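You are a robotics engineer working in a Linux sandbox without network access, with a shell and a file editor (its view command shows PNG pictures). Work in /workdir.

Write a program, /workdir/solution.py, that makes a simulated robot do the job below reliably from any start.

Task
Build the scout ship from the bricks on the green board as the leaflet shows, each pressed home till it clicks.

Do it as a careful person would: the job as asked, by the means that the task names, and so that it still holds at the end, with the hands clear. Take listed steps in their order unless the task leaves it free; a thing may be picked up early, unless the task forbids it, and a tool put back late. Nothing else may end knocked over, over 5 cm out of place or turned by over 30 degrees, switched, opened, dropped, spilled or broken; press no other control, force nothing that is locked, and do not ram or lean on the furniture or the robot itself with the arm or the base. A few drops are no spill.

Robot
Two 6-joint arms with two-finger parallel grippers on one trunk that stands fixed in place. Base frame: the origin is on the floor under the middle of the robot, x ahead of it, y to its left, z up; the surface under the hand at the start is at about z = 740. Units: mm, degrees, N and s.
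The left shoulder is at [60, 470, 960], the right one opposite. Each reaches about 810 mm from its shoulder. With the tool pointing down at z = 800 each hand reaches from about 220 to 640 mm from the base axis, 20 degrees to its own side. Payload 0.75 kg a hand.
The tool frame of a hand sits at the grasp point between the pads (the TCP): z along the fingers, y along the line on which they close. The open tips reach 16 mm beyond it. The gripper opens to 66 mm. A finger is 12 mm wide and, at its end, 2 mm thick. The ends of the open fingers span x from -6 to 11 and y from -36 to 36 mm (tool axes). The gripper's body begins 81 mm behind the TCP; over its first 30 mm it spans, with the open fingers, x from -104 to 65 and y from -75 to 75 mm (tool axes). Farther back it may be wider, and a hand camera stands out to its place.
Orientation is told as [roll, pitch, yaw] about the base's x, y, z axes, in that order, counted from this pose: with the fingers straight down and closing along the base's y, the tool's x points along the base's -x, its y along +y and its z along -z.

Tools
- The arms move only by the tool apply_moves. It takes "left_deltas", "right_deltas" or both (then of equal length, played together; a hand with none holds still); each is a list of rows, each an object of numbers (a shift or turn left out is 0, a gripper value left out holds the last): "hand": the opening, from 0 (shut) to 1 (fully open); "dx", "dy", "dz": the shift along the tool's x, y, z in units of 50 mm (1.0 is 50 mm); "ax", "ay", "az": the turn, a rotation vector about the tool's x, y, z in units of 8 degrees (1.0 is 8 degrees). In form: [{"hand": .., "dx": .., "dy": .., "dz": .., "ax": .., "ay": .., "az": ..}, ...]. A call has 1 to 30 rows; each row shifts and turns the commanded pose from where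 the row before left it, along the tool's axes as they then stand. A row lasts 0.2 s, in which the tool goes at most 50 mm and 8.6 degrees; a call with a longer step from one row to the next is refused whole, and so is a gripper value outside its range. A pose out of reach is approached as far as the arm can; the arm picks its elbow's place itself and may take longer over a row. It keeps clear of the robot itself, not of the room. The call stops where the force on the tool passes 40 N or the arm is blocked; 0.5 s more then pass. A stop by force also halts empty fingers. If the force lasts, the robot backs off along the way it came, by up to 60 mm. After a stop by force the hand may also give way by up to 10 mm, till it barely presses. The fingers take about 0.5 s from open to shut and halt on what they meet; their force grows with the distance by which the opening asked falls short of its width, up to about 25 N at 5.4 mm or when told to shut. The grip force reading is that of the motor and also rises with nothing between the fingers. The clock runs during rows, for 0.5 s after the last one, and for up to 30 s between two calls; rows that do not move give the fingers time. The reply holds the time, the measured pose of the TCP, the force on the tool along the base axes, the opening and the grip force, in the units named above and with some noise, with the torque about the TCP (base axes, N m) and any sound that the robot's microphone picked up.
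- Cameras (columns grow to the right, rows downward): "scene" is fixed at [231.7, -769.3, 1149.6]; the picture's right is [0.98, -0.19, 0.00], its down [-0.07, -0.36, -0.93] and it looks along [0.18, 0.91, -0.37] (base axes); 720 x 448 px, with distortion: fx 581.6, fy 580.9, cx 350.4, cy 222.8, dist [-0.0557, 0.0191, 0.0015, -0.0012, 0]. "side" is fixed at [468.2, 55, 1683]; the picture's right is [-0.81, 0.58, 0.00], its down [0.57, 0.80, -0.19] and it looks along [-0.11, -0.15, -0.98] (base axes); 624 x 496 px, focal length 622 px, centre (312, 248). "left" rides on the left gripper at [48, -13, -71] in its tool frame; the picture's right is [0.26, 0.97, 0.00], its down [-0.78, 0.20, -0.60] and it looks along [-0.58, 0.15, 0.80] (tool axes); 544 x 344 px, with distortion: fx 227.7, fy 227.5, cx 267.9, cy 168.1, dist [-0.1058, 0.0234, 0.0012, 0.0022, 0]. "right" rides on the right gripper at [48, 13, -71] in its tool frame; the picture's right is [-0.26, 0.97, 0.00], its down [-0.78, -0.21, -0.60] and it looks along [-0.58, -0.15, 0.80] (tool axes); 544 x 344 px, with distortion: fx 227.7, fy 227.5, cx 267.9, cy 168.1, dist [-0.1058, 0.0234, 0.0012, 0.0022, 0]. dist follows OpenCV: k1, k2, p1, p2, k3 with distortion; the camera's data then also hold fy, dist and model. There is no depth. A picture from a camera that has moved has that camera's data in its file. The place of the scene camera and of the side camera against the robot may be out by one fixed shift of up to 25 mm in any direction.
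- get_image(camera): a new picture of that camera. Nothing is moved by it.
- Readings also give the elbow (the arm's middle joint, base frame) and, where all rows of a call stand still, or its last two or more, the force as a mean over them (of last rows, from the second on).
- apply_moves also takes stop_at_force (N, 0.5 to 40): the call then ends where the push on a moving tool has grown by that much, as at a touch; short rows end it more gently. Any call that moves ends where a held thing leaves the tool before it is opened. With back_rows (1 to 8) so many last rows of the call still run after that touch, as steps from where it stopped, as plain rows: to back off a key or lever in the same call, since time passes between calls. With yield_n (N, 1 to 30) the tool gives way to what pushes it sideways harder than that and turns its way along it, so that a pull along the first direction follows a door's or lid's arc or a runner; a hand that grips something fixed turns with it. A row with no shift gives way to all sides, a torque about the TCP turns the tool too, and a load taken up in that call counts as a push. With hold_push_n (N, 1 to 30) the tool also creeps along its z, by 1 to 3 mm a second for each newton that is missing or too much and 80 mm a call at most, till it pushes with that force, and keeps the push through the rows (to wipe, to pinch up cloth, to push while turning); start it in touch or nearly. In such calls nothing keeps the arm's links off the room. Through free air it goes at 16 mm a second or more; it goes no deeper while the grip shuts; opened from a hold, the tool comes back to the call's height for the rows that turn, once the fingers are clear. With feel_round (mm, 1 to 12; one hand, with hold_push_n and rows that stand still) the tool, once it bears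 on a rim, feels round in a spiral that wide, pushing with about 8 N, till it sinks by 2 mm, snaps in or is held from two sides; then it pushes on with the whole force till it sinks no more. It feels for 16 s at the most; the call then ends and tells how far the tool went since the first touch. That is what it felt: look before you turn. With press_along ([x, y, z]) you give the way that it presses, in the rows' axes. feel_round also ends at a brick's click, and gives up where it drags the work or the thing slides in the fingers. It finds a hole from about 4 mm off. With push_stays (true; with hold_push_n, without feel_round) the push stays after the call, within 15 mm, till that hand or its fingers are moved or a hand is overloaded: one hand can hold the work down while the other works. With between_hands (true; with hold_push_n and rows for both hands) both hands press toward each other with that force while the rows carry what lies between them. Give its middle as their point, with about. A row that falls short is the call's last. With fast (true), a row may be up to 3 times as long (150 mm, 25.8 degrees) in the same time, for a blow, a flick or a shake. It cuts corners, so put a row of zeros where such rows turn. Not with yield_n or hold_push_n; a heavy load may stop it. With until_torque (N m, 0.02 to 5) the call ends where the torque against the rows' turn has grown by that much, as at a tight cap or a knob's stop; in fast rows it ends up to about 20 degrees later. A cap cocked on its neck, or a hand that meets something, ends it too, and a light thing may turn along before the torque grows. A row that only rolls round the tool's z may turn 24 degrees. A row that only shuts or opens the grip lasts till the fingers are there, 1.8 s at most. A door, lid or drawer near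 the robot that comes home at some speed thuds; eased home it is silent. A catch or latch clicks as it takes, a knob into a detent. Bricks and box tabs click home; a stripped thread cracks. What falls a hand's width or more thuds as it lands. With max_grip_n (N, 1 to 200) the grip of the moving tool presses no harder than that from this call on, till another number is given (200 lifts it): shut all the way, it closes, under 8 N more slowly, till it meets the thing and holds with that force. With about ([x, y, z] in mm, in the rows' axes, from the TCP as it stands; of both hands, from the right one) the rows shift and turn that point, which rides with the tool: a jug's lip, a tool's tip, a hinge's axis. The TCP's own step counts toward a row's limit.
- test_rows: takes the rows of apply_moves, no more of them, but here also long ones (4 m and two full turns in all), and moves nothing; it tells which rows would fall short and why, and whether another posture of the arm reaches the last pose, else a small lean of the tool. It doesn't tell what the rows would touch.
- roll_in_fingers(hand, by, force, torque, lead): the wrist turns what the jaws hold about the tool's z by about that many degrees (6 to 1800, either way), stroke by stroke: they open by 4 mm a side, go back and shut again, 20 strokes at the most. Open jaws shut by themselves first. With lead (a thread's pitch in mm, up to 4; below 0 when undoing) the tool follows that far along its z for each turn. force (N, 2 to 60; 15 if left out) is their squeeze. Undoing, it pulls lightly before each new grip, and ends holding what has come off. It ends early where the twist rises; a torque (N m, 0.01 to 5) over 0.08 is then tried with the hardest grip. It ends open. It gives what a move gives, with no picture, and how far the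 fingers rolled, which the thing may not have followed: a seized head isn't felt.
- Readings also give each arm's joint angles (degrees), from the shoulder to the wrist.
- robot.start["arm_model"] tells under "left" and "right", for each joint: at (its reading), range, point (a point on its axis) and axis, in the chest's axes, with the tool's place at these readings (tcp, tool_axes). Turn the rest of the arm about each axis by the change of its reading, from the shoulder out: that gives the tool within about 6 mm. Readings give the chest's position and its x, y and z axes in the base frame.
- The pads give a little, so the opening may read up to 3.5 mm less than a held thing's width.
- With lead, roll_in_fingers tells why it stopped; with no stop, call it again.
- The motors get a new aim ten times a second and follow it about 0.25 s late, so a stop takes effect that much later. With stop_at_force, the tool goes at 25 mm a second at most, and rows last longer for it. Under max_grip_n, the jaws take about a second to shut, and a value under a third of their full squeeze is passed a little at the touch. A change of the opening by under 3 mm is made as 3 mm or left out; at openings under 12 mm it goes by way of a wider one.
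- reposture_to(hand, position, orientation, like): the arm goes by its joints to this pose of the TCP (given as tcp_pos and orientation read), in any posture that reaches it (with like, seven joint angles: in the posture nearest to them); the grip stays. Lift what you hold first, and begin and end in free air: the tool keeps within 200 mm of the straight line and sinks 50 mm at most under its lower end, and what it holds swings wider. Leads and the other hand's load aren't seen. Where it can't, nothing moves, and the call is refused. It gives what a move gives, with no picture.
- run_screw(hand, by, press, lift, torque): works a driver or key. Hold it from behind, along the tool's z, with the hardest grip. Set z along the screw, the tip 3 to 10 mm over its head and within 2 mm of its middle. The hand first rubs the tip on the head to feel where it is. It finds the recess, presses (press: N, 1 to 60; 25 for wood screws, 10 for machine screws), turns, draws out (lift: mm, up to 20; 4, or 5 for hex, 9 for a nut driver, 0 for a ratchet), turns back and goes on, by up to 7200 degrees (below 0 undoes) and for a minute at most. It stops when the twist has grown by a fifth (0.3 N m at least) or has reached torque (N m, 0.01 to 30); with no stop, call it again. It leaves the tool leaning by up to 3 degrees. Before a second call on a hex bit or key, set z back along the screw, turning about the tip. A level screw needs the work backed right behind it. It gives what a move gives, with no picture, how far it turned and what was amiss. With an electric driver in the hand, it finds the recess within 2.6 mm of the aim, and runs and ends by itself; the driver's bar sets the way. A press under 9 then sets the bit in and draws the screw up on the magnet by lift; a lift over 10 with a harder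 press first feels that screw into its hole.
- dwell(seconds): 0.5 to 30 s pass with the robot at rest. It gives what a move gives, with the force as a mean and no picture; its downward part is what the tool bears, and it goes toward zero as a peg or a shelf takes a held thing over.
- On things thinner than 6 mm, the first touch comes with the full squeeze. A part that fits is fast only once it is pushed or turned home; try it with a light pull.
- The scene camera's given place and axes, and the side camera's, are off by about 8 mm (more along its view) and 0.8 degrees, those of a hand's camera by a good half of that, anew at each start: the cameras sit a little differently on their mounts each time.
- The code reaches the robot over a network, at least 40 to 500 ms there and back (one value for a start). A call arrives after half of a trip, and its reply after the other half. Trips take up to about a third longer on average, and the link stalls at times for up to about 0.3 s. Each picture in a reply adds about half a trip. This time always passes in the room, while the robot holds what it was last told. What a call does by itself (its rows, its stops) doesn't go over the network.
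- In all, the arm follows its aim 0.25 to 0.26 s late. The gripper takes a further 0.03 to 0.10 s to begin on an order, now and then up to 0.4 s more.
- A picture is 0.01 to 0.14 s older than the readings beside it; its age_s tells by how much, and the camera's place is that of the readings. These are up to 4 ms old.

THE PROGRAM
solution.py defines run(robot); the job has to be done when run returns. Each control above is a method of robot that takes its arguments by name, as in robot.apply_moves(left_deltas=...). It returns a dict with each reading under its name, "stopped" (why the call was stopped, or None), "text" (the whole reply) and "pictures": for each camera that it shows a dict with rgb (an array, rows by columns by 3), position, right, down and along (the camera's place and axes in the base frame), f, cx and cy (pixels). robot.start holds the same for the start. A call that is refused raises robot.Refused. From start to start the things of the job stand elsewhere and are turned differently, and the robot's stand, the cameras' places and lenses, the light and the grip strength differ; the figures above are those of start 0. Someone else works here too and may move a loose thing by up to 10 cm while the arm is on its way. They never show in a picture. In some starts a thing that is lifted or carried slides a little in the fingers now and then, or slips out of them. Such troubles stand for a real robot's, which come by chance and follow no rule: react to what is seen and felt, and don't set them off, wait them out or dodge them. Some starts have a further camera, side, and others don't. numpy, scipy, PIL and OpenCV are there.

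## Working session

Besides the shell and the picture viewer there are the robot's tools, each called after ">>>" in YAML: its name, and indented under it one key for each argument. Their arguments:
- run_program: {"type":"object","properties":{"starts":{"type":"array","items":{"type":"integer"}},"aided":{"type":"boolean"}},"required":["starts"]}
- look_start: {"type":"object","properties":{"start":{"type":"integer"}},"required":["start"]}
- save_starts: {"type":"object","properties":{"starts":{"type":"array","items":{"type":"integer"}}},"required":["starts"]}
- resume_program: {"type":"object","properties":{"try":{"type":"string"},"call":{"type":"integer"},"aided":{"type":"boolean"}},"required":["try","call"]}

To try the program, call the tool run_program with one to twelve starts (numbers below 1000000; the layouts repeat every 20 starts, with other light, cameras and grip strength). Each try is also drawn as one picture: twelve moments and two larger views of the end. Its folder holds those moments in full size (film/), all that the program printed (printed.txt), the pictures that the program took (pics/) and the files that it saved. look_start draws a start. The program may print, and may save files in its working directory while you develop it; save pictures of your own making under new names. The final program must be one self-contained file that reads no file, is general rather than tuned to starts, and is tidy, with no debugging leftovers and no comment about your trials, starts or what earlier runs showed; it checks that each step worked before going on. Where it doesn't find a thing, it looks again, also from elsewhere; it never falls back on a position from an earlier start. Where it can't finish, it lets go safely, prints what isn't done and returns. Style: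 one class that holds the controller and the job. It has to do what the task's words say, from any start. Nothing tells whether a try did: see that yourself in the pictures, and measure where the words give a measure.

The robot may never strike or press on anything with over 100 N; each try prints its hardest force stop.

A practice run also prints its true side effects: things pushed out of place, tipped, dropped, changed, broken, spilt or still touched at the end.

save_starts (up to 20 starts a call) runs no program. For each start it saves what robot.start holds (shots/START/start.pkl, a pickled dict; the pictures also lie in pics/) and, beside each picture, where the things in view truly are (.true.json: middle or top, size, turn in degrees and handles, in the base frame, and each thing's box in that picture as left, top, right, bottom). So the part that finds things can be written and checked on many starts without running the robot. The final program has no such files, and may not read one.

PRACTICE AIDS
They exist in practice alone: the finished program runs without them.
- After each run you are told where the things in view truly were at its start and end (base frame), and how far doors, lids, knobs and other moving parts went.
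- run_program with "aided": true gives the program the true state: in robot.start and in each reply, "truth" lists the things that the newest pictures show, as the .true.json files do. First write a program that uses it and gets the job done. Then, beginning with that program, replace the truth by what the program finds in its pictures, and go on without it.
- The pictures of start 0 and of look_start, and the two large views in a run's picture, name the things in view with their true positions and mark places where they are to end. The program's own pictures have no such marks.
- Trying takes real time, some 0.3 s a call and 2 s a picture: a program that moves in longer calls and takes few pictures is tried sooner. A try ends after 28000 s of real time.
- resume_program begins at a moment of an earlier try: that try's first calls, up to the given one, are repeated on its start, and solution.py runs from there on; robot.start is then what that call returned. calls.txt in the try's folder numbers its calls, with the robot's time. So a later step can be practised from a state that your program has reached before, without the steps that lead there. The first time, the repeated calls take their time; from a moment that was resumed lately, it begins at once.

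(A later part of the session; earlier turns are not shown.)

>>> run_program:
  starts: [201,202,203,204,205,206,207,208,209,210,211,212]

```text
start 201: the program ran to its end; ended at 773 s after 643 calls; force stops 0; side effects: none; picture: runs/060_start201/film.png
truly, at the start (base frame, mm): grey base plate middle [331.0, -110.0, 750.0], turned -89.0 degrees; white two-by-four brick middle [256.0, -66.0, 748.0], turned -87.0 degrees; yellow two-by-two brick middle [277.0, 87.0, 753.0], turned -19.0 degrees; orange two-by-two sloped brick middle [436.0, -183.0, 754.0], turned 158.0 degrees; blue two-by-two sloped brick middle [350.0, 140.0, 746.0], turned 96.0 degrees; blue two-by-two sloped brick middle [428.0, -78.0, 754.0], turned -95.0 degrees; white two-by-three brick middle [360.0, -6.0, 754.0], turned 146.0 degrees; black two-by-two sloped brick middle [335.0, -217.0, 754.0], turned 72.0 degrees; red two-by-two sloped brick middle [375.0, -181.0, 754.0], turned 141.0 degrees; building board middle [380.0, -110.0, 744.0], turned -90.0 degrees; purple two-by-two brick middle [306.0, 40.0, 754.0], turned -86.0 degrees; scout ship leaflet middle [656.0, -58.0, 873.0], turned -79.0 degrees
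truly, at the end (base frame, mm): grey base plate middle [314.0, -119.0, 750.0], turned -87.0 degrees; white two-by-four brick middle [315.0, -135.0, 757.0], turned -87.0 degrees; yellow two-by-two brick middle [313.0, -111.0, 757.0], turned -177.0 degrees; orange two-by-two sloped brick middle [312.0, -95.0, 757.0], turned 93.0 degrees; blue two-by-two sloped brick middle [331.0, -134.0, 757.0], turned 3.0 degrees; blue two-by-two sloped brick middle [299.0, -136.0, 757.0], turned -177.0 degrees; white two-by-three brick middle [315.0, -139.0, 766.0], turned 93.0 degrees; black two-by-two sloped brick middle [314.0, -119.0, 766.0], turned 93.0 degrees; red two-by-two sloped brick middle [315.0, -143.0, 776.0], turned 93.0 degrees; building board middle [379.0, -111.0, 744.0], turned -90.0 degrees; purple two-by-two brick middle [305.0, 39.0, 754.0], turned -86.0 degrees
blue brick: the right hand was stopped on its way
white brick: the fingers didn't close squarely on the white brick
The scout ship is built.

start 202: the program ran to its end; ended at 871 s after 581 calls; force stops 0; side effects: none; picture: runs/060_start202/film.png
truly, at the start (base frame, mm): grey base plate middle [425.0, 24.0, 750.0], turned 160.0 degrees; white two-by-four brick middle [509.0, -129.0, 754.0], turned -116.0 degrees; yellow two-by-two brick middle [347.0, 171.0, 746.0], turned -168.0 degrees; orange two-by-two sloped brick middle [417.0, -52.0, 754.0], turned 127.0 degrees; blue two-by-two sloped brick middle [438.0, 262.0, 746.0], turned -82.0 degrees; blue two-by-two sloped brick middle [530.0, 55.0, 754.0], turned 64.0 degrees; white two-by-three brick middle [405.0, -116.0, 754.0], turned -88.0 degrees; black two-by-two sloped brick middle [468.0, 104.0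, 754.0], turned 90.0 degrees; red two-by-two sloped brick middle [535.0, -31.0, 754.0], turned 133.0 degrees; purple two-by-two brick middle [406.0, 140.0, 754.0], turned -86.0 degrees; building board middle [480.0, -10.0, 744.0], turned -90.0 degrees
truly, at the end (base frame, mm): grey base plate middle [433.0, 35.0, 750.0], turned 162.0 degrees; white two-by-four brick middle [418.0, 40.0, 757.0], turned 162.0 degrees; yellow two-by-two brick middle [441.0, 33.0, 757.0], turned -18.0 degrees; orange two-by-two sloped brick middle [456.0, 28.0, 757.0], turned -18.0 degrees; blue two-by-two sloped brick middle [413.0, 25.0, 757.0], turned -108.0 degrees; blue two-by-two sloped brick middle [423.0, 55.0, 757.0], turned 72.0 degrees; white two-by-three brick middle [414.0, 41.0, 766.0], turned 162.0 degrees; black two-by-two sloped brick middle [433.0, 35.0, 766.0], turned -18.0 degrees; red two-by-two sloped brick middle [410.0, 42.0, 776.0], turned -18.0 degrees; purple two-by-two brick middle [406.0, 140.0, 754.0], turned -86.0 degrees
black brick: the black brick can't be built in as it sits in the fingers
The scout ship is built.

start 203: the program ran to its end; ended at 1088 s after 912 calls; force stops 11, the hardest at 47 N; side effects: none; picture: runs/060_start203/film.png
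truly, at the start (base frame, mm): grey base plate middle [431.0, -10.0, 750.0], turned -89.0 degrees; white two-by-four brick middle [458.0, -117.0, 754.0], turned -91.0 degrees; yellow two-by-two brick middle [476.0, 173.0, 754.0], turned -170.0 degrees; orange two-by-two sloped brick middle [509.0, -9.0, 754.0], turned 88.0 degrees; blue two-by-two sloped brick middle [577.0, 124.0, 754.0], turned 55.0 degrees; blue two-by-two sloped brick middle [515.0, -42.0, 754.0], turned -132.0 degrees; white two-by-three brick middle [368.0, -68.0, 751.0], turned 3.0 degrees; black two-by-two sloped brick middle [394.0, 85.0, 754.0], turned -128.0 degrees; red two-by-two sloped brick middle [457.0, 66.0, 754.0], turned -37.0 degrees; purple two-by-two brick middle [406.0, 140.0, 754.0], turned -86.0 degrees; building board middle [480.0, -10.0, 744.0], turned -90.0 degrees
truly, at the end (base frame, mm): grey base plate middle [424.0, -8.0, 750.0], turned -88.0 degrees; white two-by-four brick middle [424.0, -24.0, 757.0], turned 92.0 degrees; yellow two-by-two brick middle [423.0, 0.0, 757.0], turned -88.0 degrees; orange two-by-two sloped brick middle [423.0, 16.0, 757.0], turned 92.0 degrees; blue two-by-two sloped brick middle [440.0, -24.0, 757.0], turned 2.0 degrees; blue two-by-two sloped brick middle [408.0, -25.0, 757.0], turned -178.0 degrees; white two-by-three brick middle [424.0, -28.0, 766.0], turned -88.0 degrees; black two-by-two sloped brick middle [424.0, -8.0, 766.0], turned 92.0 degrees; red two-by-two sloped brick middle [424.0, -32.0, 776.0], turned 92.0 degrees; purple two-by-two brick middle [405.0, 138.0, 754.0], turned -86.0 degrees
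blue brick: the fingers didn't close squarely on the blue brick
The scout ship is built.

start 204: the program ran to its end; ended at 828 s after 517 calls; force stops 0; side effects: none; picture: runs/060_start204/film.png
truly, at the start (base frame, mm): grey base plate middle [332.0, -123.0, 750.0], turned -88.0 degrees; white two-by-four brick middle [257.0, -106.0, 748.0], turned 83.0 degrees; yellow two-by-two brick middle [346.0, 133.0, 746.0], turned 146.0 degrees; orange two-by-two sloped brick middle [363.0, -38.0, 754.0], turned -56.0 degrees; blue two-by-two sloped brick middle [296.0, 100.0, 746.0], turned 74.0 degrees; blue two-by-two sloped brick middle [428.0, -196.0, 754.0], turned 31.0 degrees; white two-by-three brick middle [261.0, -153.0, 749.0], turned 109.0 degrees; black two-by-two sloped brick middle [279.0, -50.0, 754.0], turned -36.0 degrees; red two-by-two sloped brick middle [324.0, -55.0, 754.0], turned 3.0 degrees; purple two-by-two brick middle [306.0, 27.0, 754.0], turned -86.0 degrees; building board middle [381.0, -123.0, 744.0], turned -90.0 degrees; scout ship leaflet middle [634.0, -158.0, 873.0], turned -83.0 degrees
truly, at the end (base frame, mm): grey base plate middle [331.0, -128.0, 750.0], turned -89.0 degrees; white two-by-four brick middle [331.0, -144.0, 757.0], turned 91.0 degrees; yellow two-by-two brick middle [331.0, -120.0, 757.0], turned 1.0 degrees; orange two-by-two sloped brick middle [330.0, -104.0, 757.0], turned 91.0 degrees; blue two-by-two sloped brick middle [347.0, -144.0, 757.0], turned 1.0 degrees; blue two-by-two sloped brick middle [315.0, -145.0, 757.0], turned -179.0 degrees; white two-by-three brick middle [331.0, -148.0, 766.0], turned -89.0 degrees; black two-by-two sloped brick middle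 [331.0, -128.0, 766.0], turned 91.0 degrees; red two-by-two sloped brick middle [331.0, -152.0, 776.0], turned 91.0 degrees; building board middle [381.0, -124.0, 744.0], turned -90.0 degrees; scout ship leaflet middle [634.0, -158.0, 873.0], turned -83.0 degrees; purple two-by-two brick middle [306.0, 26.0, 754.0], turned -86.0 degrees
The scout ship is built.

start 205: the program ran to its end; ended at 994 s after 640 calls; force stops 2, the hardest at 41 N; side effects: none; picture: runs/060_start205/film.png
truly, at the start (base frame, mm): grey base plate middle [381.0, 40.0, 750.0], turned -89.0 degrees; white two-by-four brick middle [445.0, -78.0, 754.0], turned 59.0 degrees; yellow two-by-two brick middle [280.0, 163.0, 746.0], turned -129.0 degrees; orange two-by-two sloped brick middle [490.0, 46.0, 754.0], turned -144.0 degrees; blue two-by-two sloped brick middle [449.0, 231.0, 754.0], turned -35.0 degrees; blue two-by-two sloped brick middle [408.0, 122.0, 754.0], turned 105.0 degrees; white two-by-three brick middle [308.0, 75.0, 749.0], turned 127.0 degrees; black two-by-two sloped brick middle [459.0, 145.0, 754.0], turned 95.0 degrees; red two-by-two sloped brick middle [446.0, 16.0, 754.0], turned -49.0 degrees; purple two-by-two brick middle [356.0, 191.0, 754.0], turned -86.0 degrees; building board middle [430.0, 40.0, 744.0], turned -90.0 degrees; scout ship leaflet middle [686.0, 138.0, 873.0], turned -81.0 degrees
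truly, at the end (base frame, mm): grey base plate middle [374.0, 34.0, 750.0], turned -89.0 degrees; white two-by-four brick middle [375.0, 18.0, 757.0], turned 91.0 degrees; yellow two-by-two brick middle [374.0, 42.0, 757.0], turned 1.0 degrees; orange two-by-two sloped brick middle [374.0, 58.0, 757.0], turned 91.0 degrees; blue two-by-two sloped brick middle [391.0, 18.0, 757.0], turned 1.0 degrees; blue two-by-two sloped brick middle [359.0, 18.0, 757.0], turned -179.0 degrees; white two-by-three brick middle [375.0, 14.0, 766.0], turned -89.0 degrees; black two-by-two sloped brick middle [374.0, 34.0, 766.0], turned 91.0 degrees; red two-by-two sloped brick middle [375.0, 10.0, 776.0], turned 91.0 degrees; purple two-by-two brick middle [356.0, 190.0, 754.0], turned -86.0 degrees
orange brick: the right hand was stopped on its way
orange brick: it isn't where it was
The scout ship is built.

start 206: the program ran to its end; ended at 691 s after 552 calls; force stops 0; side effects: none; picture: runs/060_start206/film.png
truly, at the start (base frame, mm): grey base plate middle [381.0, -60.0, 750.0], turned -89.0 degrees; white two-by-four brick middle [344.0, -130.0, 754.0], turned 118.0 degrees; yellow two-by-two brick middle [338.0, 172.0, 746.0], turned -28.0 degrees; orange two-by-two sloped brick middle [389.0, 13.0, 754.0], turned 39.0 degrees; blue two-by-two sloped brick middle [423.0, 149.0, 749.0], turned 115.0 degrees; blue two-by-two sloped brick middle [479.0, -93.0, 754.0], turned 77.0 degrees; white two-by-three brick middle [319.0, -83.0, 752.0], turned -150.0 degrees; black two-by-two sloped brick middle [414.0, 48.0, 754.0], turned -38.0 degrees; red two-by-two sloped brick middle [472.0, -132.0, 754.0], turned 28.0 degrees; purple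 two-by-two brick middle [356.0, 90.0, 754.0], turned -86.0 degrees; building board middle [430.0, -60.0, 744.0], turned -90.0 degrees; scout ship leaflet middle [698.0, -124.0, 873.0], turned -96.0 degrees
truly, at the end (base frame, mm): grey base plate middle [381.0, -60.0, 750.0], turned -91.0 degrees; white two-by-four brick middle [381.0, -76.0, 757.0], turned 89.0 degrees; yellow two-by-two brick middle [381.0, -52.0, 757.0], turned 89.0 degrees; orange two-by-two sloped brick middle [381.0, -36.0, 757.0], turned 89.0 degrees; blue two-by-two sloped brick middle [397.0, -76.0, 757.0], turned -1.0 degrees; blue two-by-two sloped brick middle [365.0, -76.0, 757.0], turned 179.0 degrees; white two-by-three brick middle [381.0, -80.0, 766.0], turned 89.0 degrees; black two-by-two sloped brick middle [381.0, -60.0, 766.0], turned 89.0 degrees; red two-by-two sloped brick middle [381.0, -84.0, 776.0], turned 89.0 degrees; purple two-by-two brick middle [356.0, 90.0, 754.0], turned -86.0 degrees; building board middle [430.0, -60.0, 744.0], turned -90.0 degrees
The scout ship is built.

start 207: the program ran to its end; ended at 747 s after 524 calls; force stops 0; side effects: none; picture: runs/060_start207/film.png
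truly, at the start (base frame, mm): grey base plate middle [331.0, -110.0, 750.0], turned -89.0 degrees; white two-by-four brick middle [384.0, -221.0, 754.0], turned 171.0 degrees; yellow two-by-two brick middle [366.0, 133.0, 746.0], turned 92.0 degrees; orange two-by-two sloped brick middle [397.0, -123.0, 754.0], turned -13.0 degrees; blue two-by-two sloped brick middle [428.0, 165.0, 746.0], turned -166.0 degrees; blue two-by-two sloped brick middle [372.0, -38.0, 754.0], turned -158.0 degrees; white two-by-three brick middle [269.0, -3.0, 752.0], turned 66.0 degrees; black two-by-two sloped brick middle [267.0, -65.0, 751.0], turned -127.0 degrees; red two-by-two sloped brick middle [440.0, -173.0, 754.0], turned 22.0 degrees; building board middle [380.0, -110.0, 744.0], turned -90.0 degrees; scout ship leaflet middle [636.0, -217.0, 873.0], turned -82.0 degrees; purple two-by-two brick middle [306.0, 41.0, 754.0], turned -86.0 degrees
truly, at the end (base frame, mm): grey base plate middle [333.0, -112.0, 750.0], turned -88.0 degrees; white two-by-four brick middle [334.0, -128.0, 757.0], turned -88.0 degrees; yellow two-by-two brick middle [333.0, -104.0, 757.0], turned -178.0 degrees; orange two-by-two sloped brick middle [332.0, -88.0, 757.0], turned 92.0 degrees; blue two-by-two sloped brick middle [350.0, -128.0, 757.0], turned 2.0 degrees; blue two-by-two sloped brick middle [318.0, -129.0, 757.0], turned -178.0 degrees; white two-by-three brick middle [334.0, -132.0, 766.0], turned -88.0 degrees; black two-by-two sloped brick middle [211.0, -33.0, 746.0], turned -131.0 degrees; red two-by-two sloped brick middle [440.0, -173.0, 754.0], turned 22.0 degrees; building board middle [380.0, -110.0, 744.0], turned -90.0 degrees; scout ship leaflet middle [636.0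, -217.0, 873.0], turned -82.0 degrees; purple two-by-two brick middle [306.0, 41.0, 754.0], turned -86.0 degrees
black brick: it can't be gripped where it lies
black brick: it can't be gripped where it lies
black brick: it can't be gripped where it lies
black brick: it can't be gripped where it lies
black brick: it can't be gripped where it lies
black brick: it can't be gripped where it lies
black brick: it can't be gripped where it lies
black brick: it can't be gripped where it lies
black brick: it can't be gripped where it lies
black brick: it can't be gripped where it lies
black brick: it can't be gripped where it lies
black brick: it can't be gripped where it lies
black brick: it can't be gripped where it lies
black brick: it can't be gripped where it lies
the black brick could not be built in
Not done: these bricks are not built in: black, red.

start 208: the program ran to its end; ended at 703 s after 566 calls; force stops 1, the hardest at 40 N; side effects: none; picture: runs/060_start208/film.png
truly, at the start (base frame, mm): grey base plate middle [331.0, -110.0, 750.0], turned -89.0 degrees; white two-by-four brick middle [393.0, -227.0, 754.0], turned -95.0 degrees; yellow two-by-two brick middle [406.0, 96.0, 750.0], turned 138.0 degrees; orange two-by-two sloped brick middle [441.0, -50.0, 754.0], turned 55.0 degrees; blue two-by-two sloped brick middle [302.0, 161.0, 746.0], turned 72.0 degrees; blue two-by-two sloped brick middle [383.0, -46.0, 754.0], turned -32.0 degrees; white two-by-three brick middle [411.0, -6.0, 754.0], turned -84.0 degrees; black two-by-two sloped brick middle [258.0, -59.0, 748.0], turned 97.0 degrees; red two-by-two sloped brick middle [413.0, -188.0, 754.0], turned 179.0 degrees; purple two-by-two brick middle [306.0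, 41.0, 754.0], turned -86.0 degrees; building board middle [380.0, -110.0, 744.0], turned -90.0 degrees; scout ship leaflet middle [638.0, -114.0, 873.0], turned -87.0 degrees
truly, at the end (base frame, mm): grey base plate middle [332.0, -112.0, 750.0], turned -88.0 degrees; white two-by-four brick middle [332.0, -128.0, 757.0], turned -88.0 degrees; yellow two-by-two brick middle [332.0, -104.0, 757.0], turned -178.0 degrees; orange two-by-two sloped brick middle [331.0, -88.0, 757.0], turned 92.0 degrees; blue two-by-two sloped brick middle [348.0, -127.0, 757.0], turned 2.0 degrees; blue two-by-two sloped brick middle [316.0, -128.0, 757.0], turned -178.0 degrees; white two-by-three brick middle [333.0, -132.0, 766.0], turned 92.0 degrees; black two-by-two sloped brick middle [332.0, -112.0, 766.0], turned 92.0 degrees; red two-by-two sloped brick middle [333.0, -136.0, 776.0], turned 92.0 degrees; building board middle [381.0, -110.0, 744.0], turned -90.0 degrees; purple two-by-two brick middle [307.0, 41.0, 754.0], turned -86.0 degrees
red brick: it has come off its seat
The scout ship is built.

start 209: the program ran to its end; ended at 540 s after 432 calls; force stops 0; side effects: none; picture: runs/060_start209/film.png
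truly, at the start (base frame, mm): grey base plate middle [416.0, 116.0, 750.0], turned 161.0 degrees; white two-by-four brick middle [458.0, -17.0, 754.0], turned -91.0 degrees; yellow two-by-two brick middle [473.0, 215.0, 754.0], turned 149.0 degrees; orange two-by-two sloped brick middle [515.0, 5.0, 754.0], turned 125.0 degrees; blue two-by-two sloped brick middle [507.0, 262.0, 754.0], turned 11.0 degrees; blue two-by-two sloped brick middle [453.0, 47.0, 754.0], turned -122.0 degrees; white two-by-three brick middle [405.0, -16.0, 754.0], turned -88.0 degrees; black two-by-two sloped brick middle [509.0, 195.0, 754.0], turned 95.0 degrees; red two-by-two sloped brick middle [493.0, 47.0, 754.0], turned 147.0 degrees; purple two-by-two brick middle [406.0, 240.0, 754.0], turned -86.0 degrees; building board middle [480.0, 90.0, 744.0], turned -90.0 degrees
truly, at the end (base frame, mm): grey base plate middle [407.0, 109.0, 750.0], turned 163.0 degrees; white two-by-four brick middle [392.0, 114.0, 757.0], turned 163.0 degrees; yellow two-by-two brick middle [414.0, 107.0, 757.0], turned 163.0 degrees; orange two-by-two sloped brick middle [430.0, 102.0, 757.0], turned -17.0 degrees; blue two-by-two sloped brick middle [387.0, 99.0, 757.0], turned -107.0 degrees; blue two-by-two sloped brick middle [396.0, 129.0, 757.0], turned 73.0 degrees; white two-by-three brick middle [388.0, 115.0, 766.0], turned 163.0 degrees; black two-by-two sloped brick middle [407.0, 109.0, 766.0], turned -17.0 degrees; red two-by-two sloped brick middle [384.0, 116.0, 776.0], turned -18.0 degrees; purple two-by-two brick middle [406.0, 240.0, 754.0], turned -86.0 degrees; building board middle [480.0, 90.0, 744.0], turned -90.0 degrees
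The scout ship is built.

start 210: the program ran to its end; ended at 571 s after 463 calls; force stops 0; side effects: none; picture: runs/060_start210/film.png
truly, at the start (base frame, mm): grey base plate middle [378.0, -1.0, 750.0], turned 142.0 degrees; white two-by-four brick middle [457.0, -156.0, 754.0], turned 41.0 degrees; yellow two-by-two brick middle [313.0, 130.0, 748.0], turned 7.0 degrees; orange two-by-two sloped brick middle [399.0, -118.0, 754.0], turned -39.0 degrees; blue two-by-two sloped brick middle [426.0, 176.0, 746.0], turned 66.0 degrees; blue two-by-two sloped brick middle [428.0, -74.0, 754.0], turned -114.0 degrees; white two-by-three brick middle [355.0, -166.0, 754.0], turned -88.0 degrees; black two-by-two sloped brick middle [336.0, -80.0, 754.0], turned 138.0 degrees; red two-by-two sloped brick middle [377.0, -77.0, 754.0], turned -146.0 degrees; building board middle [430.0, -60.0, 744.0], turned -90.0 degrees; purple two-by-two brick middle [356.0, 90.0, 754.0], turned -86.0 degrees; scout ship leaflet middle [664.0, -113.0, 873.0], turned -88.0 degrees
truly, at the end (base frame, mm): grey base plate middle [373.0, 1.0, 750.0], turned 141.0 degrees; white two-by-four brick middle [361.0, 11.0, 757.0], turned -39.0 degrees; yellow two-by-two brick middle [379.0, -4.0, 757.0], turned -129.0 degrees; orange two-by-two sloped brick middle [392.0, -14.0, 757.0], turned -39.0 degrees; blue two-by-two sloped brick middle [351.0, -1.0, 757.0], turned -129.0 degrees; blue two-by-two sloped brick middle [371.0, 23.0, 757.0], turned 51.0 degrees; white two-by-three brick middle [358.0, 14.0, 766.0], turned 141.0 degrees; black two-by-two sloped brick middle [373.0, 1.0, 766.0], turned -39.0 degrees; red two-by-two sloped brick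 middle [354.0, 16.0, 776.0], turned -39.0 degrees; purple two-by-two brick middle [356.0, 91.0, 754.0], turned -86.0 degrees; building board middle [430.0, -60.0, 744.0], turned -90.0 degrees
The scout ship is built.

start 211: the program ran to its end; ended at 844 s after 676 calls; force stops 2, the hardest at 43 N; side effects: none; picture: runs/060_start211/film.png
truly, at the start (base frame, mm): grey base plate middle [387.0, 13.0, 750.0], turned 178.0 degrees; white two-by-four brick middle [327.0, -167.0, 754.0], turned 73.0 degrees; yellow two-by-two brick middle [379.0, 164.0, 746.0], turned -8.0 degrees; orange two-by-two sloped brick middle [440.0, -143.0, 754.0], turned 78.0 degrees; blue two-by-two sloped brick middle [531.0, 67.0, 754.0], turned -60.0 degrees; blue two-by-two sloped brick middle [480.0, -137.0, 754.0], turned -118.0 degrees; white two-by-three brick middle [317.0, -50.0, 751.0], turned -55.0 degrees; black two-by-two sloped brick middle [458.0, -173.0, 754.0], turned -8.0 degrees; red two-by-two sloped brick middle [483.0, -94.0, 754.0], turned -162.0 degrees; purple two-by-two brick middle [356.0, 90.0, 754.0], turned -86.0 degrees; building board middle [430.0, -60.0, 744.0], turned -90.0 degrees; scout ship leaflet middle [699.0, -146.0, 873.0], turned -99.0 degrees
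truly, at the end (base frame, mm): grey base plate middle [370.0, 19.0, 750.0], turned 179.0 degrees; white two-by-four brick middle [354.0, 19.0, 757.0], turned 179.0 degrees; yellow two-by-two brick middle [378.0, 19.0, 757.0], turned 179.0 degrees; orange two-by-two sloped brick middle [394.0, 18.0, 757.0], turned -1.0 degrees; blue two-by-two sloped brick middle [354.0, 3.0, 757.0], turned -91.0 degrees; blue two-by-two sloped brick middle [354.0, 35.0, 757.0], turned 90.0 degrees; white two-by-three brick middle [350.0, 19.0, 766.0], turned 179.0 degrees; black two-by-two sloped brick middle [370.0, 19.0, 766.0], turned -1.0 degrees; red two-by-two sloped brick middle [346.0, 19.0, 776.0], turned -1.0 degrees; purple two-by-two brick middle [356.0, 91.0, 754.0], turned -86.0 degrees; building board middle [430.0, -60.0, 744.0], turned -90.0 degrees
The scout ship is built.

start 212: the program ran to its end; ended at 587 s after 473 calls; force stops 2, the hardest at 46 N; side effects: none; picture: runs/060_start212/film.png
truly, at the start (base frame, mm): grey base plate middle [393.0, 37.0, 750.0], turned -89.0 degrees; white two-by-four brick middle [454.0, -58.0, 754.0], turned -78.0 degrees; yellow two-by-two brick middle [363.0, 239.0, 751.0], turned -153.0 degrees; orange two-by-two sloped brick middle [411.0, 117.0, 754.0], turned 162.0 degrees; blue two-by-two sloped brick middle [444.0, 280.0, 746.0], turned -84.0 degrees; blue two-by-two sloped brick middle [377.0, 102.0, 754.0], turned -76.0 degrees; white two-by-three brick middle [310.0, 12.0, 746.0], turned 68.0 degrees; black two-by-two sloped brick middle [448.0, 149.0, 754.0], turned -171.0 degrees; red two-by-two sloped brick middle [457.0, 3.0, 754.0], turned 74.0 degrees; purple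 two-by-two brick middle [368.0, 187.0, 754.0], turned -86.0 degrees; building board middle [442.0, 37.0, 744.0], turned -90.0 degrees; scout ship leaflet middle [691.0, 1.0, 873.0], turned -92.0 degrees
truly, at the end (base frame, mm): grey base plate middle [381.0, 31.0, 750.0], turned -90.0 degrees; white two-by-four brick middle [380.0, 15.0, 757.0], turned -90.0 degrees; yellow two-by-two brick middle [381.0, 39.0, 757.0], turned -90.0 degrees; orange two-by-two sloped brick middle [381.0, 55.0, 757.0], turned 90.0 degrees; blue two-by-two sloped brick middle [396.0, 15.0, 757.0], turned 0.0 degrees; blue two-by-two sloped brick middle [364.0, 15.0, 757.0], turned 180.0 degrees; white two-by-three brick middle [380.0, 11.0, 766.0], turned -90.0 degrees; black two-by-two sloped brick middle [381.0, 31.0, 766.0], turned 90.0 degrees; red two-by-two sloped brick middle [380.0, 7.0, 776.0], turned 90.0 degrees; purple two-by-two brick middle [368.0, 187.0, 754.0], turned -86.0 degrees
The scout ship is built.
```

View /workdir/runs/060_start207/film.png

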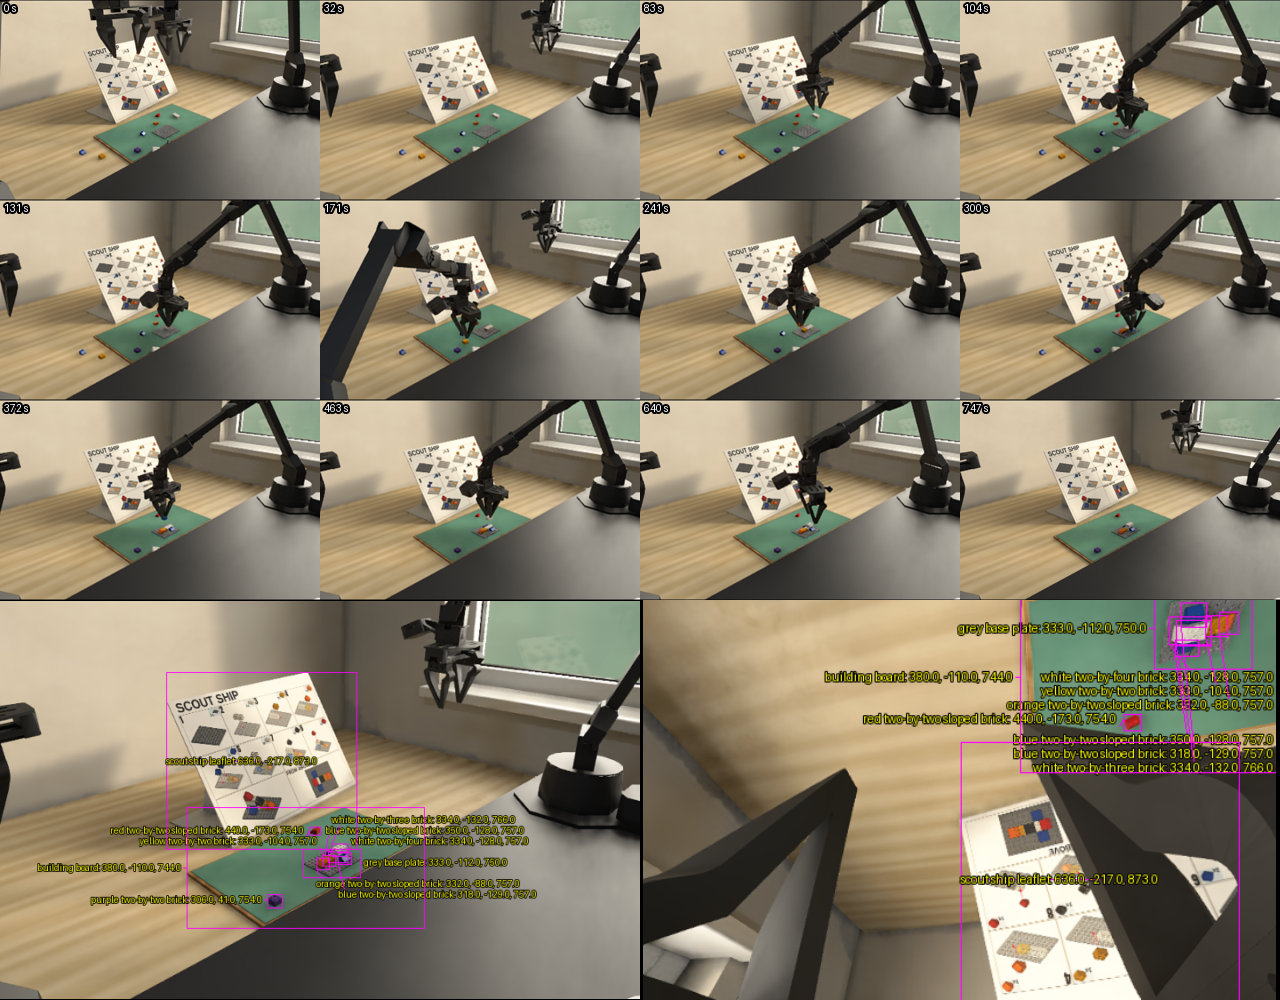

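```bash
cd /workdir; ls runs/060_start207 runs/060_start207/film; ls runs/060_start207/pics | wc -l; head -5 runs/060_start207/calls.txt | cut -c1-200; cat src/a_geometry.py
```

```text
runs/060_start207:
calls.txt
film
film.png
pics
printed.txt
solution.py

runs/060_start207/film:
00_0s.png
01_32s.png
02_83s.png
03_104s.png
04_131s.png
05_171s.png
06_241s.png
07_300s.png
08_372s.png
09_463s.png
10_640s.png
11_747s.png
268
1 0.8 s reposture_to
2 1.6 s reposture_to
3 3.5 s apply_moves
4 4.5 s apply_moves
5 4.7 s get_image
"""Builds the scout ship from the loose bricks, guided by the two hand cameras.

Units are mm, degrees and N. A pose is a 4 x 4 matrix. A brick's frame lies in the
middle of its underside, with x along its length or the way its slope faces.
"""
from itertools import cycle, islice, product
from types import SimpleNamespace as Record

import cv2
import numpy as np
from scipy.spatial.transform import Rotation

# ---------------------------------------------------------------- frames


def turn(vector):
    return cv2.Rodrigues(np.radians(np.array(vector, float)))[0]


def about_x(angle):
    return turn([angle, 0, 0])


def about_y(angle):
    return turn([0, angle, 0])


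def about_z(angle):
    return turn([0, 0, angle])


def frame(rotation=np.eye(3), origin=(0, 0, 0)):
    pose = np.eye(4)
    pose[:3, :3], pose[:3, 3] = rotation, origin
    return pose


def shifted(x=0, y=0, z=0):
    return frame(origin=(x, y, z))


def inverse(pose):
    return frame(pose[:3, :3].T, -pose[:3, :3].T @ pose[:3, 3])


def moved(step):
    """The pose made by a shift and a rotation vector."""
    return frame(turn(step[3:]), step[:3])


def step_between(first, second):
    """The shift and rotation vector that lead from one pose to another, in the first's axes."""
    change = inverse(first) @ second
    return np.r_[change[:3, 3], Rotation.from_matrix(change[:3, :3]).as_rotvec(degrees=True)]


def carry(pose, points):
    return points @ pose[:3, :3].T + pose[:3, 3]


def unit(vectors):
    return vectors / np.maximum(np.linalg.norm(vectors, axis=-1, keepdims=True), 1e-9)


def angle_between(first, second):
    return np.degrees(np.arccos(np.clip(unit(first) @ unit(second), -1, 1)))


def tilt_of(pose):
    return angle_between(pose[:3, 2], UP)


def box_distance(points, half):
    """Signed distance of points from a box centred on the origin."""
    beyond = np.abs(points[..., :len(half)]) - half
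    return np.linalg.norm(np.maximum(beyond, 0), axis=-1) + np.minimum(beyond.max(-1), 0)


UP = np.array([0., 0., 1.])
DOWN = np.diag([-1., 1., -1.])

# ---------------------------------------------------------------- the arms

HANDS = ("left", "right")
SHOULDER = {"left": np.array([60., 470., 960.]), "right": np.array([60., -470., 960.])}
UPPER_ARM, UPPER_ARM_BEND, FOREARM, WRIST_TO_TCP = 305.82, 11.2, 300., 199.8
MOUNT = {"left": moved([48.05, -12.7, -71.8, -31.15, -23.97, 72.43]),
         "right": moved([48.15, 12.9, -71.1, -25.68, -33.38, 100.8])}
FULL_OPENING, TIP = 66., 16.


def forward(hand, joints):
    base, shoulder, elbow, twist, pitch, roll = joints
    swing = about_z(base)
    forearm = swing @ about_y(shoulder + elbow)
    wrist = UPPER_ARM * swing @ about_y(shoulder + UPPER_ARM_BEND)[:, 2] + FOREARM * forearm[:, 2]
    tool = forearm @ about_z(twist) @ about_y(pitch) @ about_z(roll)
    return frame(tool, SHOULDER[hand] + wrist + WRIST_TO_TCP * tool[:, 2])


def backward(hand, pose):
    """The elbow-up joint angles that reach a pose, or None."""
    wrist = pose[:3, 3] - WRIST_TO_TCP * pose[:3, 2] - SHOULDER[hand]
    span = np.linalg.norm(wrist)
    if not 100 < span < UPPER_ARM + FOREARM:
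        return None
    base = np.degrees(np.arctan2(wrist[1], wrist[0]))
    slant = angle_between(wrist, UP)
    squares = UPPER_ARM ** 2 - FOREARM ** 2
    upper = slant - np.degrees(np.arccos((span ** 2 + squares) / (2 * UPPER_ARM * span)))
    fore = slant + np.degrees(np.arccos((span ** 2 - squares) / (2 * FOREARM * span)))
    rest = (about_z(base) @ about_y(fore)).T @ pose[:3, :3]
    wrist_angles = np.degrees([np.arctan2(rest[1, 2], rest[0, 2]), np.arccos(np.clip(rest[2, 2], -1, 1)),
                               np.arctan2(rest[2, 1], -rest[2, 0])])
    return np.r_[base, upper - UPPER_ARM_BEND, fore - upper + UPPER_ARM_BEND, wrist_angles]


def finger_points(opening, side, heights):
    """Corners of one finger's cross-sections at these distances behind its tip (tool axes)."""
    return np.array([[x, side * (opening / 2 + y), TIP - h] for h in heights
                     for x in (9.43 + .204 * h, -.31 - .36 * h) for y in (.1 * h, 2.2 + .422 * h)])
```

```bash
cd /workdir; cat src/e_room.py; ls dev
```

```text
# ---------------------------------------------------------------- room for the hands

PAD = np.array([4.55, 0, TIP])
BODY = np.array([[x, y, z] for x, half, levels in (
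    (-112, 24, (-85, -150)), (-70, 24, (-85,)), (65, 25, (-68, -90)), (28, 75, (-75, -111)), (-28, 75, (-75, -111)),
    (-33, 60, (-40,)), (27, 60, (-40,)), (-45, 45, (-220,)), (45, 45, (-220,)))
    for y in np.linspace(-half, half, 5) for z in levels], float)
STAND_FRONT, STAND_TOP = 185., 838.
LOWEST_ANGLES = np.array([-100., -40, 22, -85, 18, -170])
HIGHEST_ANGLES = np.array([100., 68, 150, 85, 122, 170])
PITCHES = (0, 12, -12, 24, -24, 32, -32, 38, -38, 44, -44, 50, -50)


def hand_points(opening):
    """Points on the hand (tool axes), and the room that each needs beyond what the fingertips need."""
    corners = np.vstack([finger_points(opening, side, (0, 3, 6, 10, 15, 22, 30, 40)) for side in (-1, 1)])
    points = np.vstack([corners, corners.reshape(-1, 2, 2, 3).mean(1).reshape(-1, 3), BODY])
    return points, np.minimum(.07 * (TIP - points[:, 2]), 7)


def brick_box(shape, pose):
    half = np.r_[shape.half, (HEIGHT + STUD_HEIGHT) / 2]
    return Record(pose=pose @ shifted(z=half[2]), half=half, rounding=0.)


def box_clearance(room, points):
    return np.min([box_distance(carry(inverse(box.pose), points), box.half) - box.rounding for box in room.boxes]
                  + [np.full(points.shape[:-1], np.inf)], 0)


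def clearance(room, points):
    """The distance of points from the table, the board, the leaflet behind it, the robot's stand and the boxes."""
    x, z = points[..., 0], points[..., 2]
    gaps = [z - TABLE_TOP, np.maximum(x - STAND_FRONT, z - STAND_TOP), box_clearance(room, points)]
    if room.board is not None:
        on_board = carry(inverse(room.board), points)
        gaps.append(box_distance(on_board + 4 * UP, np.r_[BOARD_HALF, 4]))
        gaps.append(.85 * (BOARD_HALF[1] + 18 + .6 * (z - TABLE_TOP) - on_board[..., 1]))
    return np.min(gaps, 0)


def hand_clearance(room, poses, opening):
    points, slack = hand_points(opening)
    return (clearance(room, np.array([carry(pose, points) for pose in poses])) - slack).min()


def strain(joints):
    """0 for an easy posture, more toward the arm's limits, and infinite beyond them."""
    if joints is None or (joints < LOWEST_ANGLES).any() or (joints > HIGHEST_ANGLES).any():
        return np.inf
    return np.square(np.maximum(16 - np.minimum(joints - LOWEST_ANGLES, HIGHEST_ANGLES - joints), 0)).sum() / 8


def in_steps(hand, stops, pace, swing=8.):
    """Joint angles from the first stop on through the others, at most so many mm and degrees of the tool apart."""
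    path = []
    for first, last in zip(stops, stops[1:]):
        count, excess = 1, 1.
        while excess >= 1:
            count = int(np.ceil(count * excess))
            leg = np.linspace(first, last, count + 1)
            poses = [forward(hand, joints) for joints in leg]
            steps = np.array([step_between(a, b) for a, b in zip(poses, poses[1:])])
            excess = max(np.linalg.norm(steps[:, :3], axis=1).max() / pace,
                         np.linalg.norm(steps[:, 3:], axis=1).max() / swing) * 1.0001
        path += list(leg[1:])
    return path


def grip_at(point, closing, approach):
    """The tool's pose that puts the middle between its fingertips on a point."""
    axes = np.c_[np.cross(closing, approach), closing, approach]
    return frame(axes, point - axes @ PAD)


def upright_grips(shape):
    """Ways to hold a brick by its long sides for building, with the fingertips clear of the studs below it."""
    for pitch, side in product((0, 8, -8, 15, -15, 22, -22), (1, -1)):
        point, closing = np.array([.8, 0, 4.6 + 4.6 * abs(np.sin(np.radians(pitch)))]), np.array([0., side, 0.])
        yield Record(pose=grip_at(point, closing, about_y(pitch) @ -UP), closing=closing, width=2 * shape.half[1],
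                     cost=abs(pitch))


def any_grips(shape, pose, rolls):
    """Ways to hold a brick that lies anyhow; a roll leans the fingers toward one of the two faces they take."""
    down = -pose[2, :3]
    for axis, side, pitch, roll, depth in product((0, 1), (1, -1), PITCHES, rolls, (1.5, 0, -1.5)):
        closing = np.eye(3)[axis] * side
        if abs(closing @ down) > .6:
            continue
        approach = turn(pitch * closing) @ unit(down - closing * (closing @ down))
        point = MIDDLE
        if shape.sloped:
            point = np.array([0, 0, 2.5] if axis == 0 else [-1.5, 0, 4.2])
            if axis == 0 and abs(approach[1]) < .55:
                continue
        lean = turn(roll * np.cross(closing, approach))
        yield Record(pose=grip_at(point + depth * approach, lean @ closing, lean @ approach), closing=closing,
                     width=2 * shape.half[axis], cost=.2 * abs(pitch) + 2 * abs(roll) + 3 * (1.5 - depth)
                     + 20 * abs(closing @ down) + 10 * (shape.sloped > axis))


def crowding(gap):
    """The cost of passing things this closely."""
    return 3 * max(3 - gap, 0) ** 2 if gap > .5 else np.inf


def pressings(shape, axes):
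    """Openings and poses (brick frame) for pressing a brick home with a tool at this attitude: first with a
    fingertip on each row of studs, then with shut fingers toward one corner after the other."""
    columns = shape.studs[:, 0]
    low_edge = np.array([-4.8 * np.sign(axes[2, 0]) * (abs(axes[2, 0]) > .07), 0, 0])
    toward = np.sign((axes @ low_edge)[0])
    rear, front = columns.min(), columns.max()
    for opening, x, y in ((6, columns.mean(), 0), (0, rear, 2.6), (0, front, -2.6), (0, rear, -2.6), (0, front, 2.6)):
        x = columns[np.abs(columns - x - toward).argmin()] + .8 * toward if toward else max(x, 6 - shape.half[0])
        yield opening, frame(axes, [x, y, HEIGHT + STUD_HEIGHT] - axes @ (PAD + low_edge))


def topple(shape, axes):
    """For a brick let go at this attitude, free to roll about y: the angle it falls through, and its lead on
    the attitude from which it would fall the other way."""
    points = (shape.hull - MIDDLE + np.array([1.3, 0, .5]) * shape.sloped) @ axes.T
    angles = np.radians(np.arange(-120, 121, 2))
    heights = (np.outer(np.sin(angles), points[:, 0]) - np.outer(np.cos(angles), points[:, 2])).max(1)
    way = 1 if heights[61] < heights[59] else -1
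    fall = np.argmax(np.diff(heights[60::way]) > 0)
    return 2 * way * fall, 2 * np.argmax(np.diff(heights[60 + way * fall::-way]) < 0) - 2 * fall


def releases(shape, in_hand):
    """Ways to let go of a held brick on level ground at the origin, those that leave it most upright first."""
    points, slack = hand_points(FULL_OPENING / 2)
    options = []
    for pitch in PITCHES:
        tool = frame(about_y(pitch) @ DOWN)
        tool = shifted(*-carry(tool @ in_hand, MIDDLE)) @ tool
        foot = carry(tool @ in_hand, shape.hull)[:, 2].min()
        drop = max(1 + foot - (carry(tool, points)[:, 2] - slack).min(), 0)
        fall, lead = topple(shape, (tool @ in_hand)[:3, :3])
        rest = resting(shape, frame(about_y(fall)) @ tool @ in_hand, 0)[0]
        upright = tilt_of(rest) < 20
        if drop < 4:
            options.append(Record(tool=shifted(z=drop - foot) @ tool, rest=rest, upright=upright, cost=(
                .2 * abs(pitch) + 4 * drop + .5 * abs(fall) + 2 * max(22 - lead, 0)
                + (not upright) * (60 + tilt_of(rest)))))
    return sorted(options, key=lambda option: option.cost)


def free_spots(room):
    """Places on the mat and on the table before the robot, with the room that a brick would have there."""
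    spots = ground_grid((420, 0), (150, 420), 12, BOARD_TOP).reshape(-1, 3)
    on_board = carry(inverse(room.board), spots)
    rim = box_distance(on_board, BOARD_HALF)
    spots[rim > 0, 2] = TABLE_TOP
    gaps = np.min([box_clearance(room, spots + 3 * UP), np.abs(rim) + 10 * (rim < 0),
                   BOARD_HALF[1] - 30 - on_board[:, 1]], 0)
    keep = (gaps > 24) & ((rim < 0) | (np.abs(spots[:, 1]) < 130))
    return spots[keep], gaps[keep]

a1.py
a2.py
base.py
bb.py
bf.py
bf2.py
blob.py
c1.py
c2.py
cal1.py
cal4.pkl
cal6.pkl
cal9.pkl
cases.pkl
cases.py
col.py
col2.py
crops.py
cs.py
e1.py
e2.py
e3.py
e4.py
e5.py
e6.py
e7.py
ed.py
f1.py
f2.py
f3.py
f4.py
f5.py
fing.py
g1.py
gh.py
gl.py
grid.py
gs.py
h1.py
h2.py
k1.py
k2.py
ld.py
lg.sh
lo.py
log.py
lp.py
m0.py
m2.py
maps.py
mk.sh
mont.py
mt.pkl
mt.py
near.py
ov.py
p1.py
plat.py
pm.py
pr.py
ps.py
pushes.py
px.py
raw.py
rg.py
rg_new.pkl
rg_old.pkl
rgc.py
rgv.py
s2.py
sc.py
sf.py
sh.py
show.py
snap.py
so.py
sov.py
sp.py
summ.py
sv.py
t1.py
t2.py
t3.py
t4.py
t5.py
t6.py
t7.py
tl.py
v0.py
wk.py
wks.py
ws.py
x1.py
x10.py
x11.py
x2.py
x3.py
x4.py
x5.py
x6.py
x7.py
x8.py
x9.py
xrun.py
```

```bash
cd /workdir; ls runs/060_start207/pics | grep png | awk 'NR%6==0' | tr '\n' ' '; cat dev/mont.py | head -30; cat dev/mk.sh; sed -n 1,60p dev/log.py
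```

```text
009_right.png 023_right.png 041_right.png 065_right.png 116_left.png 147_right.png 180_right.png 224_right.png 268_right.png 296_right.png 339_right.png 368_right.png 395_right.png 439_right.png 453_right.png 470_right.png 485_right.png 502_right.png 517_right.png 534_right.png 548_right.png 565_right.png import cv2,numpy as np,sys
cam=sys.argv[1]; ss=[int(a) for a in sys.argv[3:]]
ims=[cv2.imread(f'shots/{s}/pics/000_{cam}.png') for s in ss]
h=max(i.shape[0] for i in ims); w=max(i.shape[1] for i in ims)
out=[]
for s,i in zip(ss,ims):
    o=np.zeros((h,w,3),np.uint8); o[:i.shape[0],:i.shape[1]]=i; cv2.putText(o,str(s),(5,20),0,0.7,(0,255,255),2); out.append(o)
n=3
while len(out)%n: out.append(np.zeros((h,w,3),np.uint8))
cv2.imwrite(sys.argv[2],np.vstack([np.hstack(out[i:i+n]) for i in range(0,len(out),n)]))
cd /workdir && cat src/*.py dev/log.py "$@" > solution.py && python3 -m py_compile solution.py && echo built

# ---- development only
import pickle, traceback, time
np.set_printoptions(precision=2,suppress=True,linewidth=200)
_F=open('o.txt','w')
def P(*a): print(*a,file=_F,flush=True)
_PICS=[]
def heading_of(pose): return np.degrees(np.arctan2(pose[1, 0], pose[0, 0]))
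def _wrap(name,after):
    f=getattr(ShipBuilder,name)
    def g(s,*a,**k):
        r=f(s,*a,**k); after(s,r,*a,**k); return r
    setattr(ShipBuilder,name,g)
def _digested(s,r,v,*a,**k):
    v.n=len(_PICS)
    d={k:getattr(v,k) for k in('hand','joints','opening','focal','centre','lens','pose')}; d['rgb']=v.rgb.astype(np.uint8)
    d.update(t=s.now['t'],mat=s.mat[v.hand],mount=s.mount(v.hand),mean=s.belief.mean.copy(),held=None if s.held is None else(s.held.colour,[k for k in SHAPES if SHAPES[k] is s.held.shape][0],s.held.pose.copy()),built=len(s.built),loose=[(b.colour,b.centre,b.pose) for b in s.loose])
    _PICS.append(v.n); pickle.dump(d,open(f'v{v.n:03d}.pkl','wb'))
    P(f"  view {v.n} t={s.now['t']:.0f}",v.hand[0],{k[0]:(int(t.hits),int(t.free)) for k,t in getattr(v,'fits',{}).items()},s.belief.mean[42:],len(s.loose))
_wrap('digest',_digested)
def _fitted(s,r,b,vs):
    P('  fit',b.colour,b.centre,None if r is None else(round(r),b.flat,round(tilt_of(b.pose)),round(heading_of(b.pose)),b.shape.kind,round(min(b.odds,999))))
_wrap('fit',_fitted)
def sound(s): return [l for l in s.now['text'].split('\n') if ':' not in l or l.split(':')[0] not in s.now]
def sound(s): return [l for l in s.now['text'].split('\n') if not l.startswith(('t:','stops so','left_','right_','chest','left joints','right joints'))]
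def _T(s): return f"t={s.now['t']:.0f}"
def _tr(s,col):
    return [(t['name'][:18],t['centre'],t.get('yaw'),t.get('tilt')) for t in s.now.get('truth',[]) if t['name'].startswith(col)]
_hear0=ShipBuilder.hear
def _hear(s,r):
    _hear0(s,r); z=sound(s)
    if s.now['t']>1700: raise SystemError('abort')
    if 'pictures' in r and r['pictures'] and len(_PICS)>1: z=[l for l in z if 'heard' in l]
    if z: P('   ',_T(s),z)
ShipBuilder.hear=_hear
def _pre(name,before):
    f=getattr(ShipBuilder,name)
    def g(s,*a,**k):
        before(s,*a,**k); return f(s,*a,**k)
    setattr(ShipBuilder,name,g)
def _adding(s,p): s.part=p; P('=====',p.colour,p.seat[:3,3],_T(s))
_pre('add',_adding)
_pre('take',lambda s,b,g:P('TAKE',_T(s),b.colour,g.hand,'cost',round(g.cost),'open',round(g.opening),'tooltilt',round(180-tilt_of(g.brick_pose@g.pose)),'q',s.reach(g.hand,g.brick_pose@g.pose).round(),'want',step_between(frame(DOWN),inverse(g.pose))))
_wrap('take',lambda s,r,b,g:P('  held',step_between(frame(DOWN),s.held.pose),s.opening(g.hand)))
_wrap('spot',lambda s,r,p,g:P('  spot',r[0][:2],r[1]))
_wrap('lift',lambda s,r:P('  lifted',r))
_wrap('showing',lambda s,r,v,p:P('  showing',v.n,round(r,2)))
_wrap('set_fingers',lambda s,r,h,w,**k:P('    fingers',round(w),s.opening(h),'z',round(carry(s.tool(h),PAD)[2],2)))
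_pre('close_on',lambda s,b,p,g:P('    close goal z',round(carry(p@g.pose,PAD)[2],2)))
_wrap('tipping_plan',lambda s,r,p:P('TIP',_T(s),p,r and (r.hand,r.part.colour,round(r.cost),round(180-tilt_of(r.tipped)))))
for _n in('locate_plate','set_down','hover','land','press','let_go','recover'): _pre(_n,lambda s,*a,_n=_n:P(_n.upper(),_T(s)))
def _where(s,h):
    if not hasattr(s,'part'): return None
    T=inverse(s.seat(s.part))@s.tool(h)
    o=step_between(np.eye(4),T@s.held.pose) if s.held else carry(T,PAD)-[0,0,11.3]
    return o if np.abs(o[:2]).max()<15 else None
def _sent(s,r,h,*a,**k):
    o=_where(s,h)
    if o is not None and o[2]<20: P('     ',_T(s),o,s.now[h+'_contact_force'],s.opening(h))
_wrap('send',_sent)
```

```bash
cd /workdir; ls runs/060_start207/pics | grep png | tail -52 | tr '\n' ' '; python3 - <<'E'
import cv2,numpy as np,glob
fs=sorted(glob.glob('runs/060_start207/pics/*.png'))
idx=[i for i,f in enumerate(fs) if int(f.split('/')[-1][:3])>=425][:9]
ims=[]
for i in idx:
    im=cv2.imread(fs[i]); cv2.putText(im,fs[i].split('/')[-1],(5,20),0,.6,(0,255,255),2); ims.append(im)
cv2.imwrite('view/m207.png',np.vstack([np.hstack(ims[i:i+3]) for i in range(0,9,3)]))
E
```

```text
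436_right.png 439_right.png 441_right.png 443_right.png 447_right.png 449_right.png 451_right.png 453_right.png 458_right.png 460_right.png 462_right.png 464_right.png 468_right.png 470_right.png 472_right.png 475_right.png 479_right.png 481_right.png 483_right.png 485_right.png 489_right.png 492_right.png 494_right.png 496_right.png 500_right.png 502_right.png 504_right.png 506_right.png 510_right.png 513_right.png 515_right.png 517_right.png 521_right.png 523_right.png 525_right.png 527_right.png 531_right.png 534_right.png 536_right.png 538_right.png 542_right.png 544_right.png 546_right.png 548_right.png 552_right.png 554_right.png 557_right.png 559_right.png 563_right.png 565_right.png 567_right.png 569_right.png 
```

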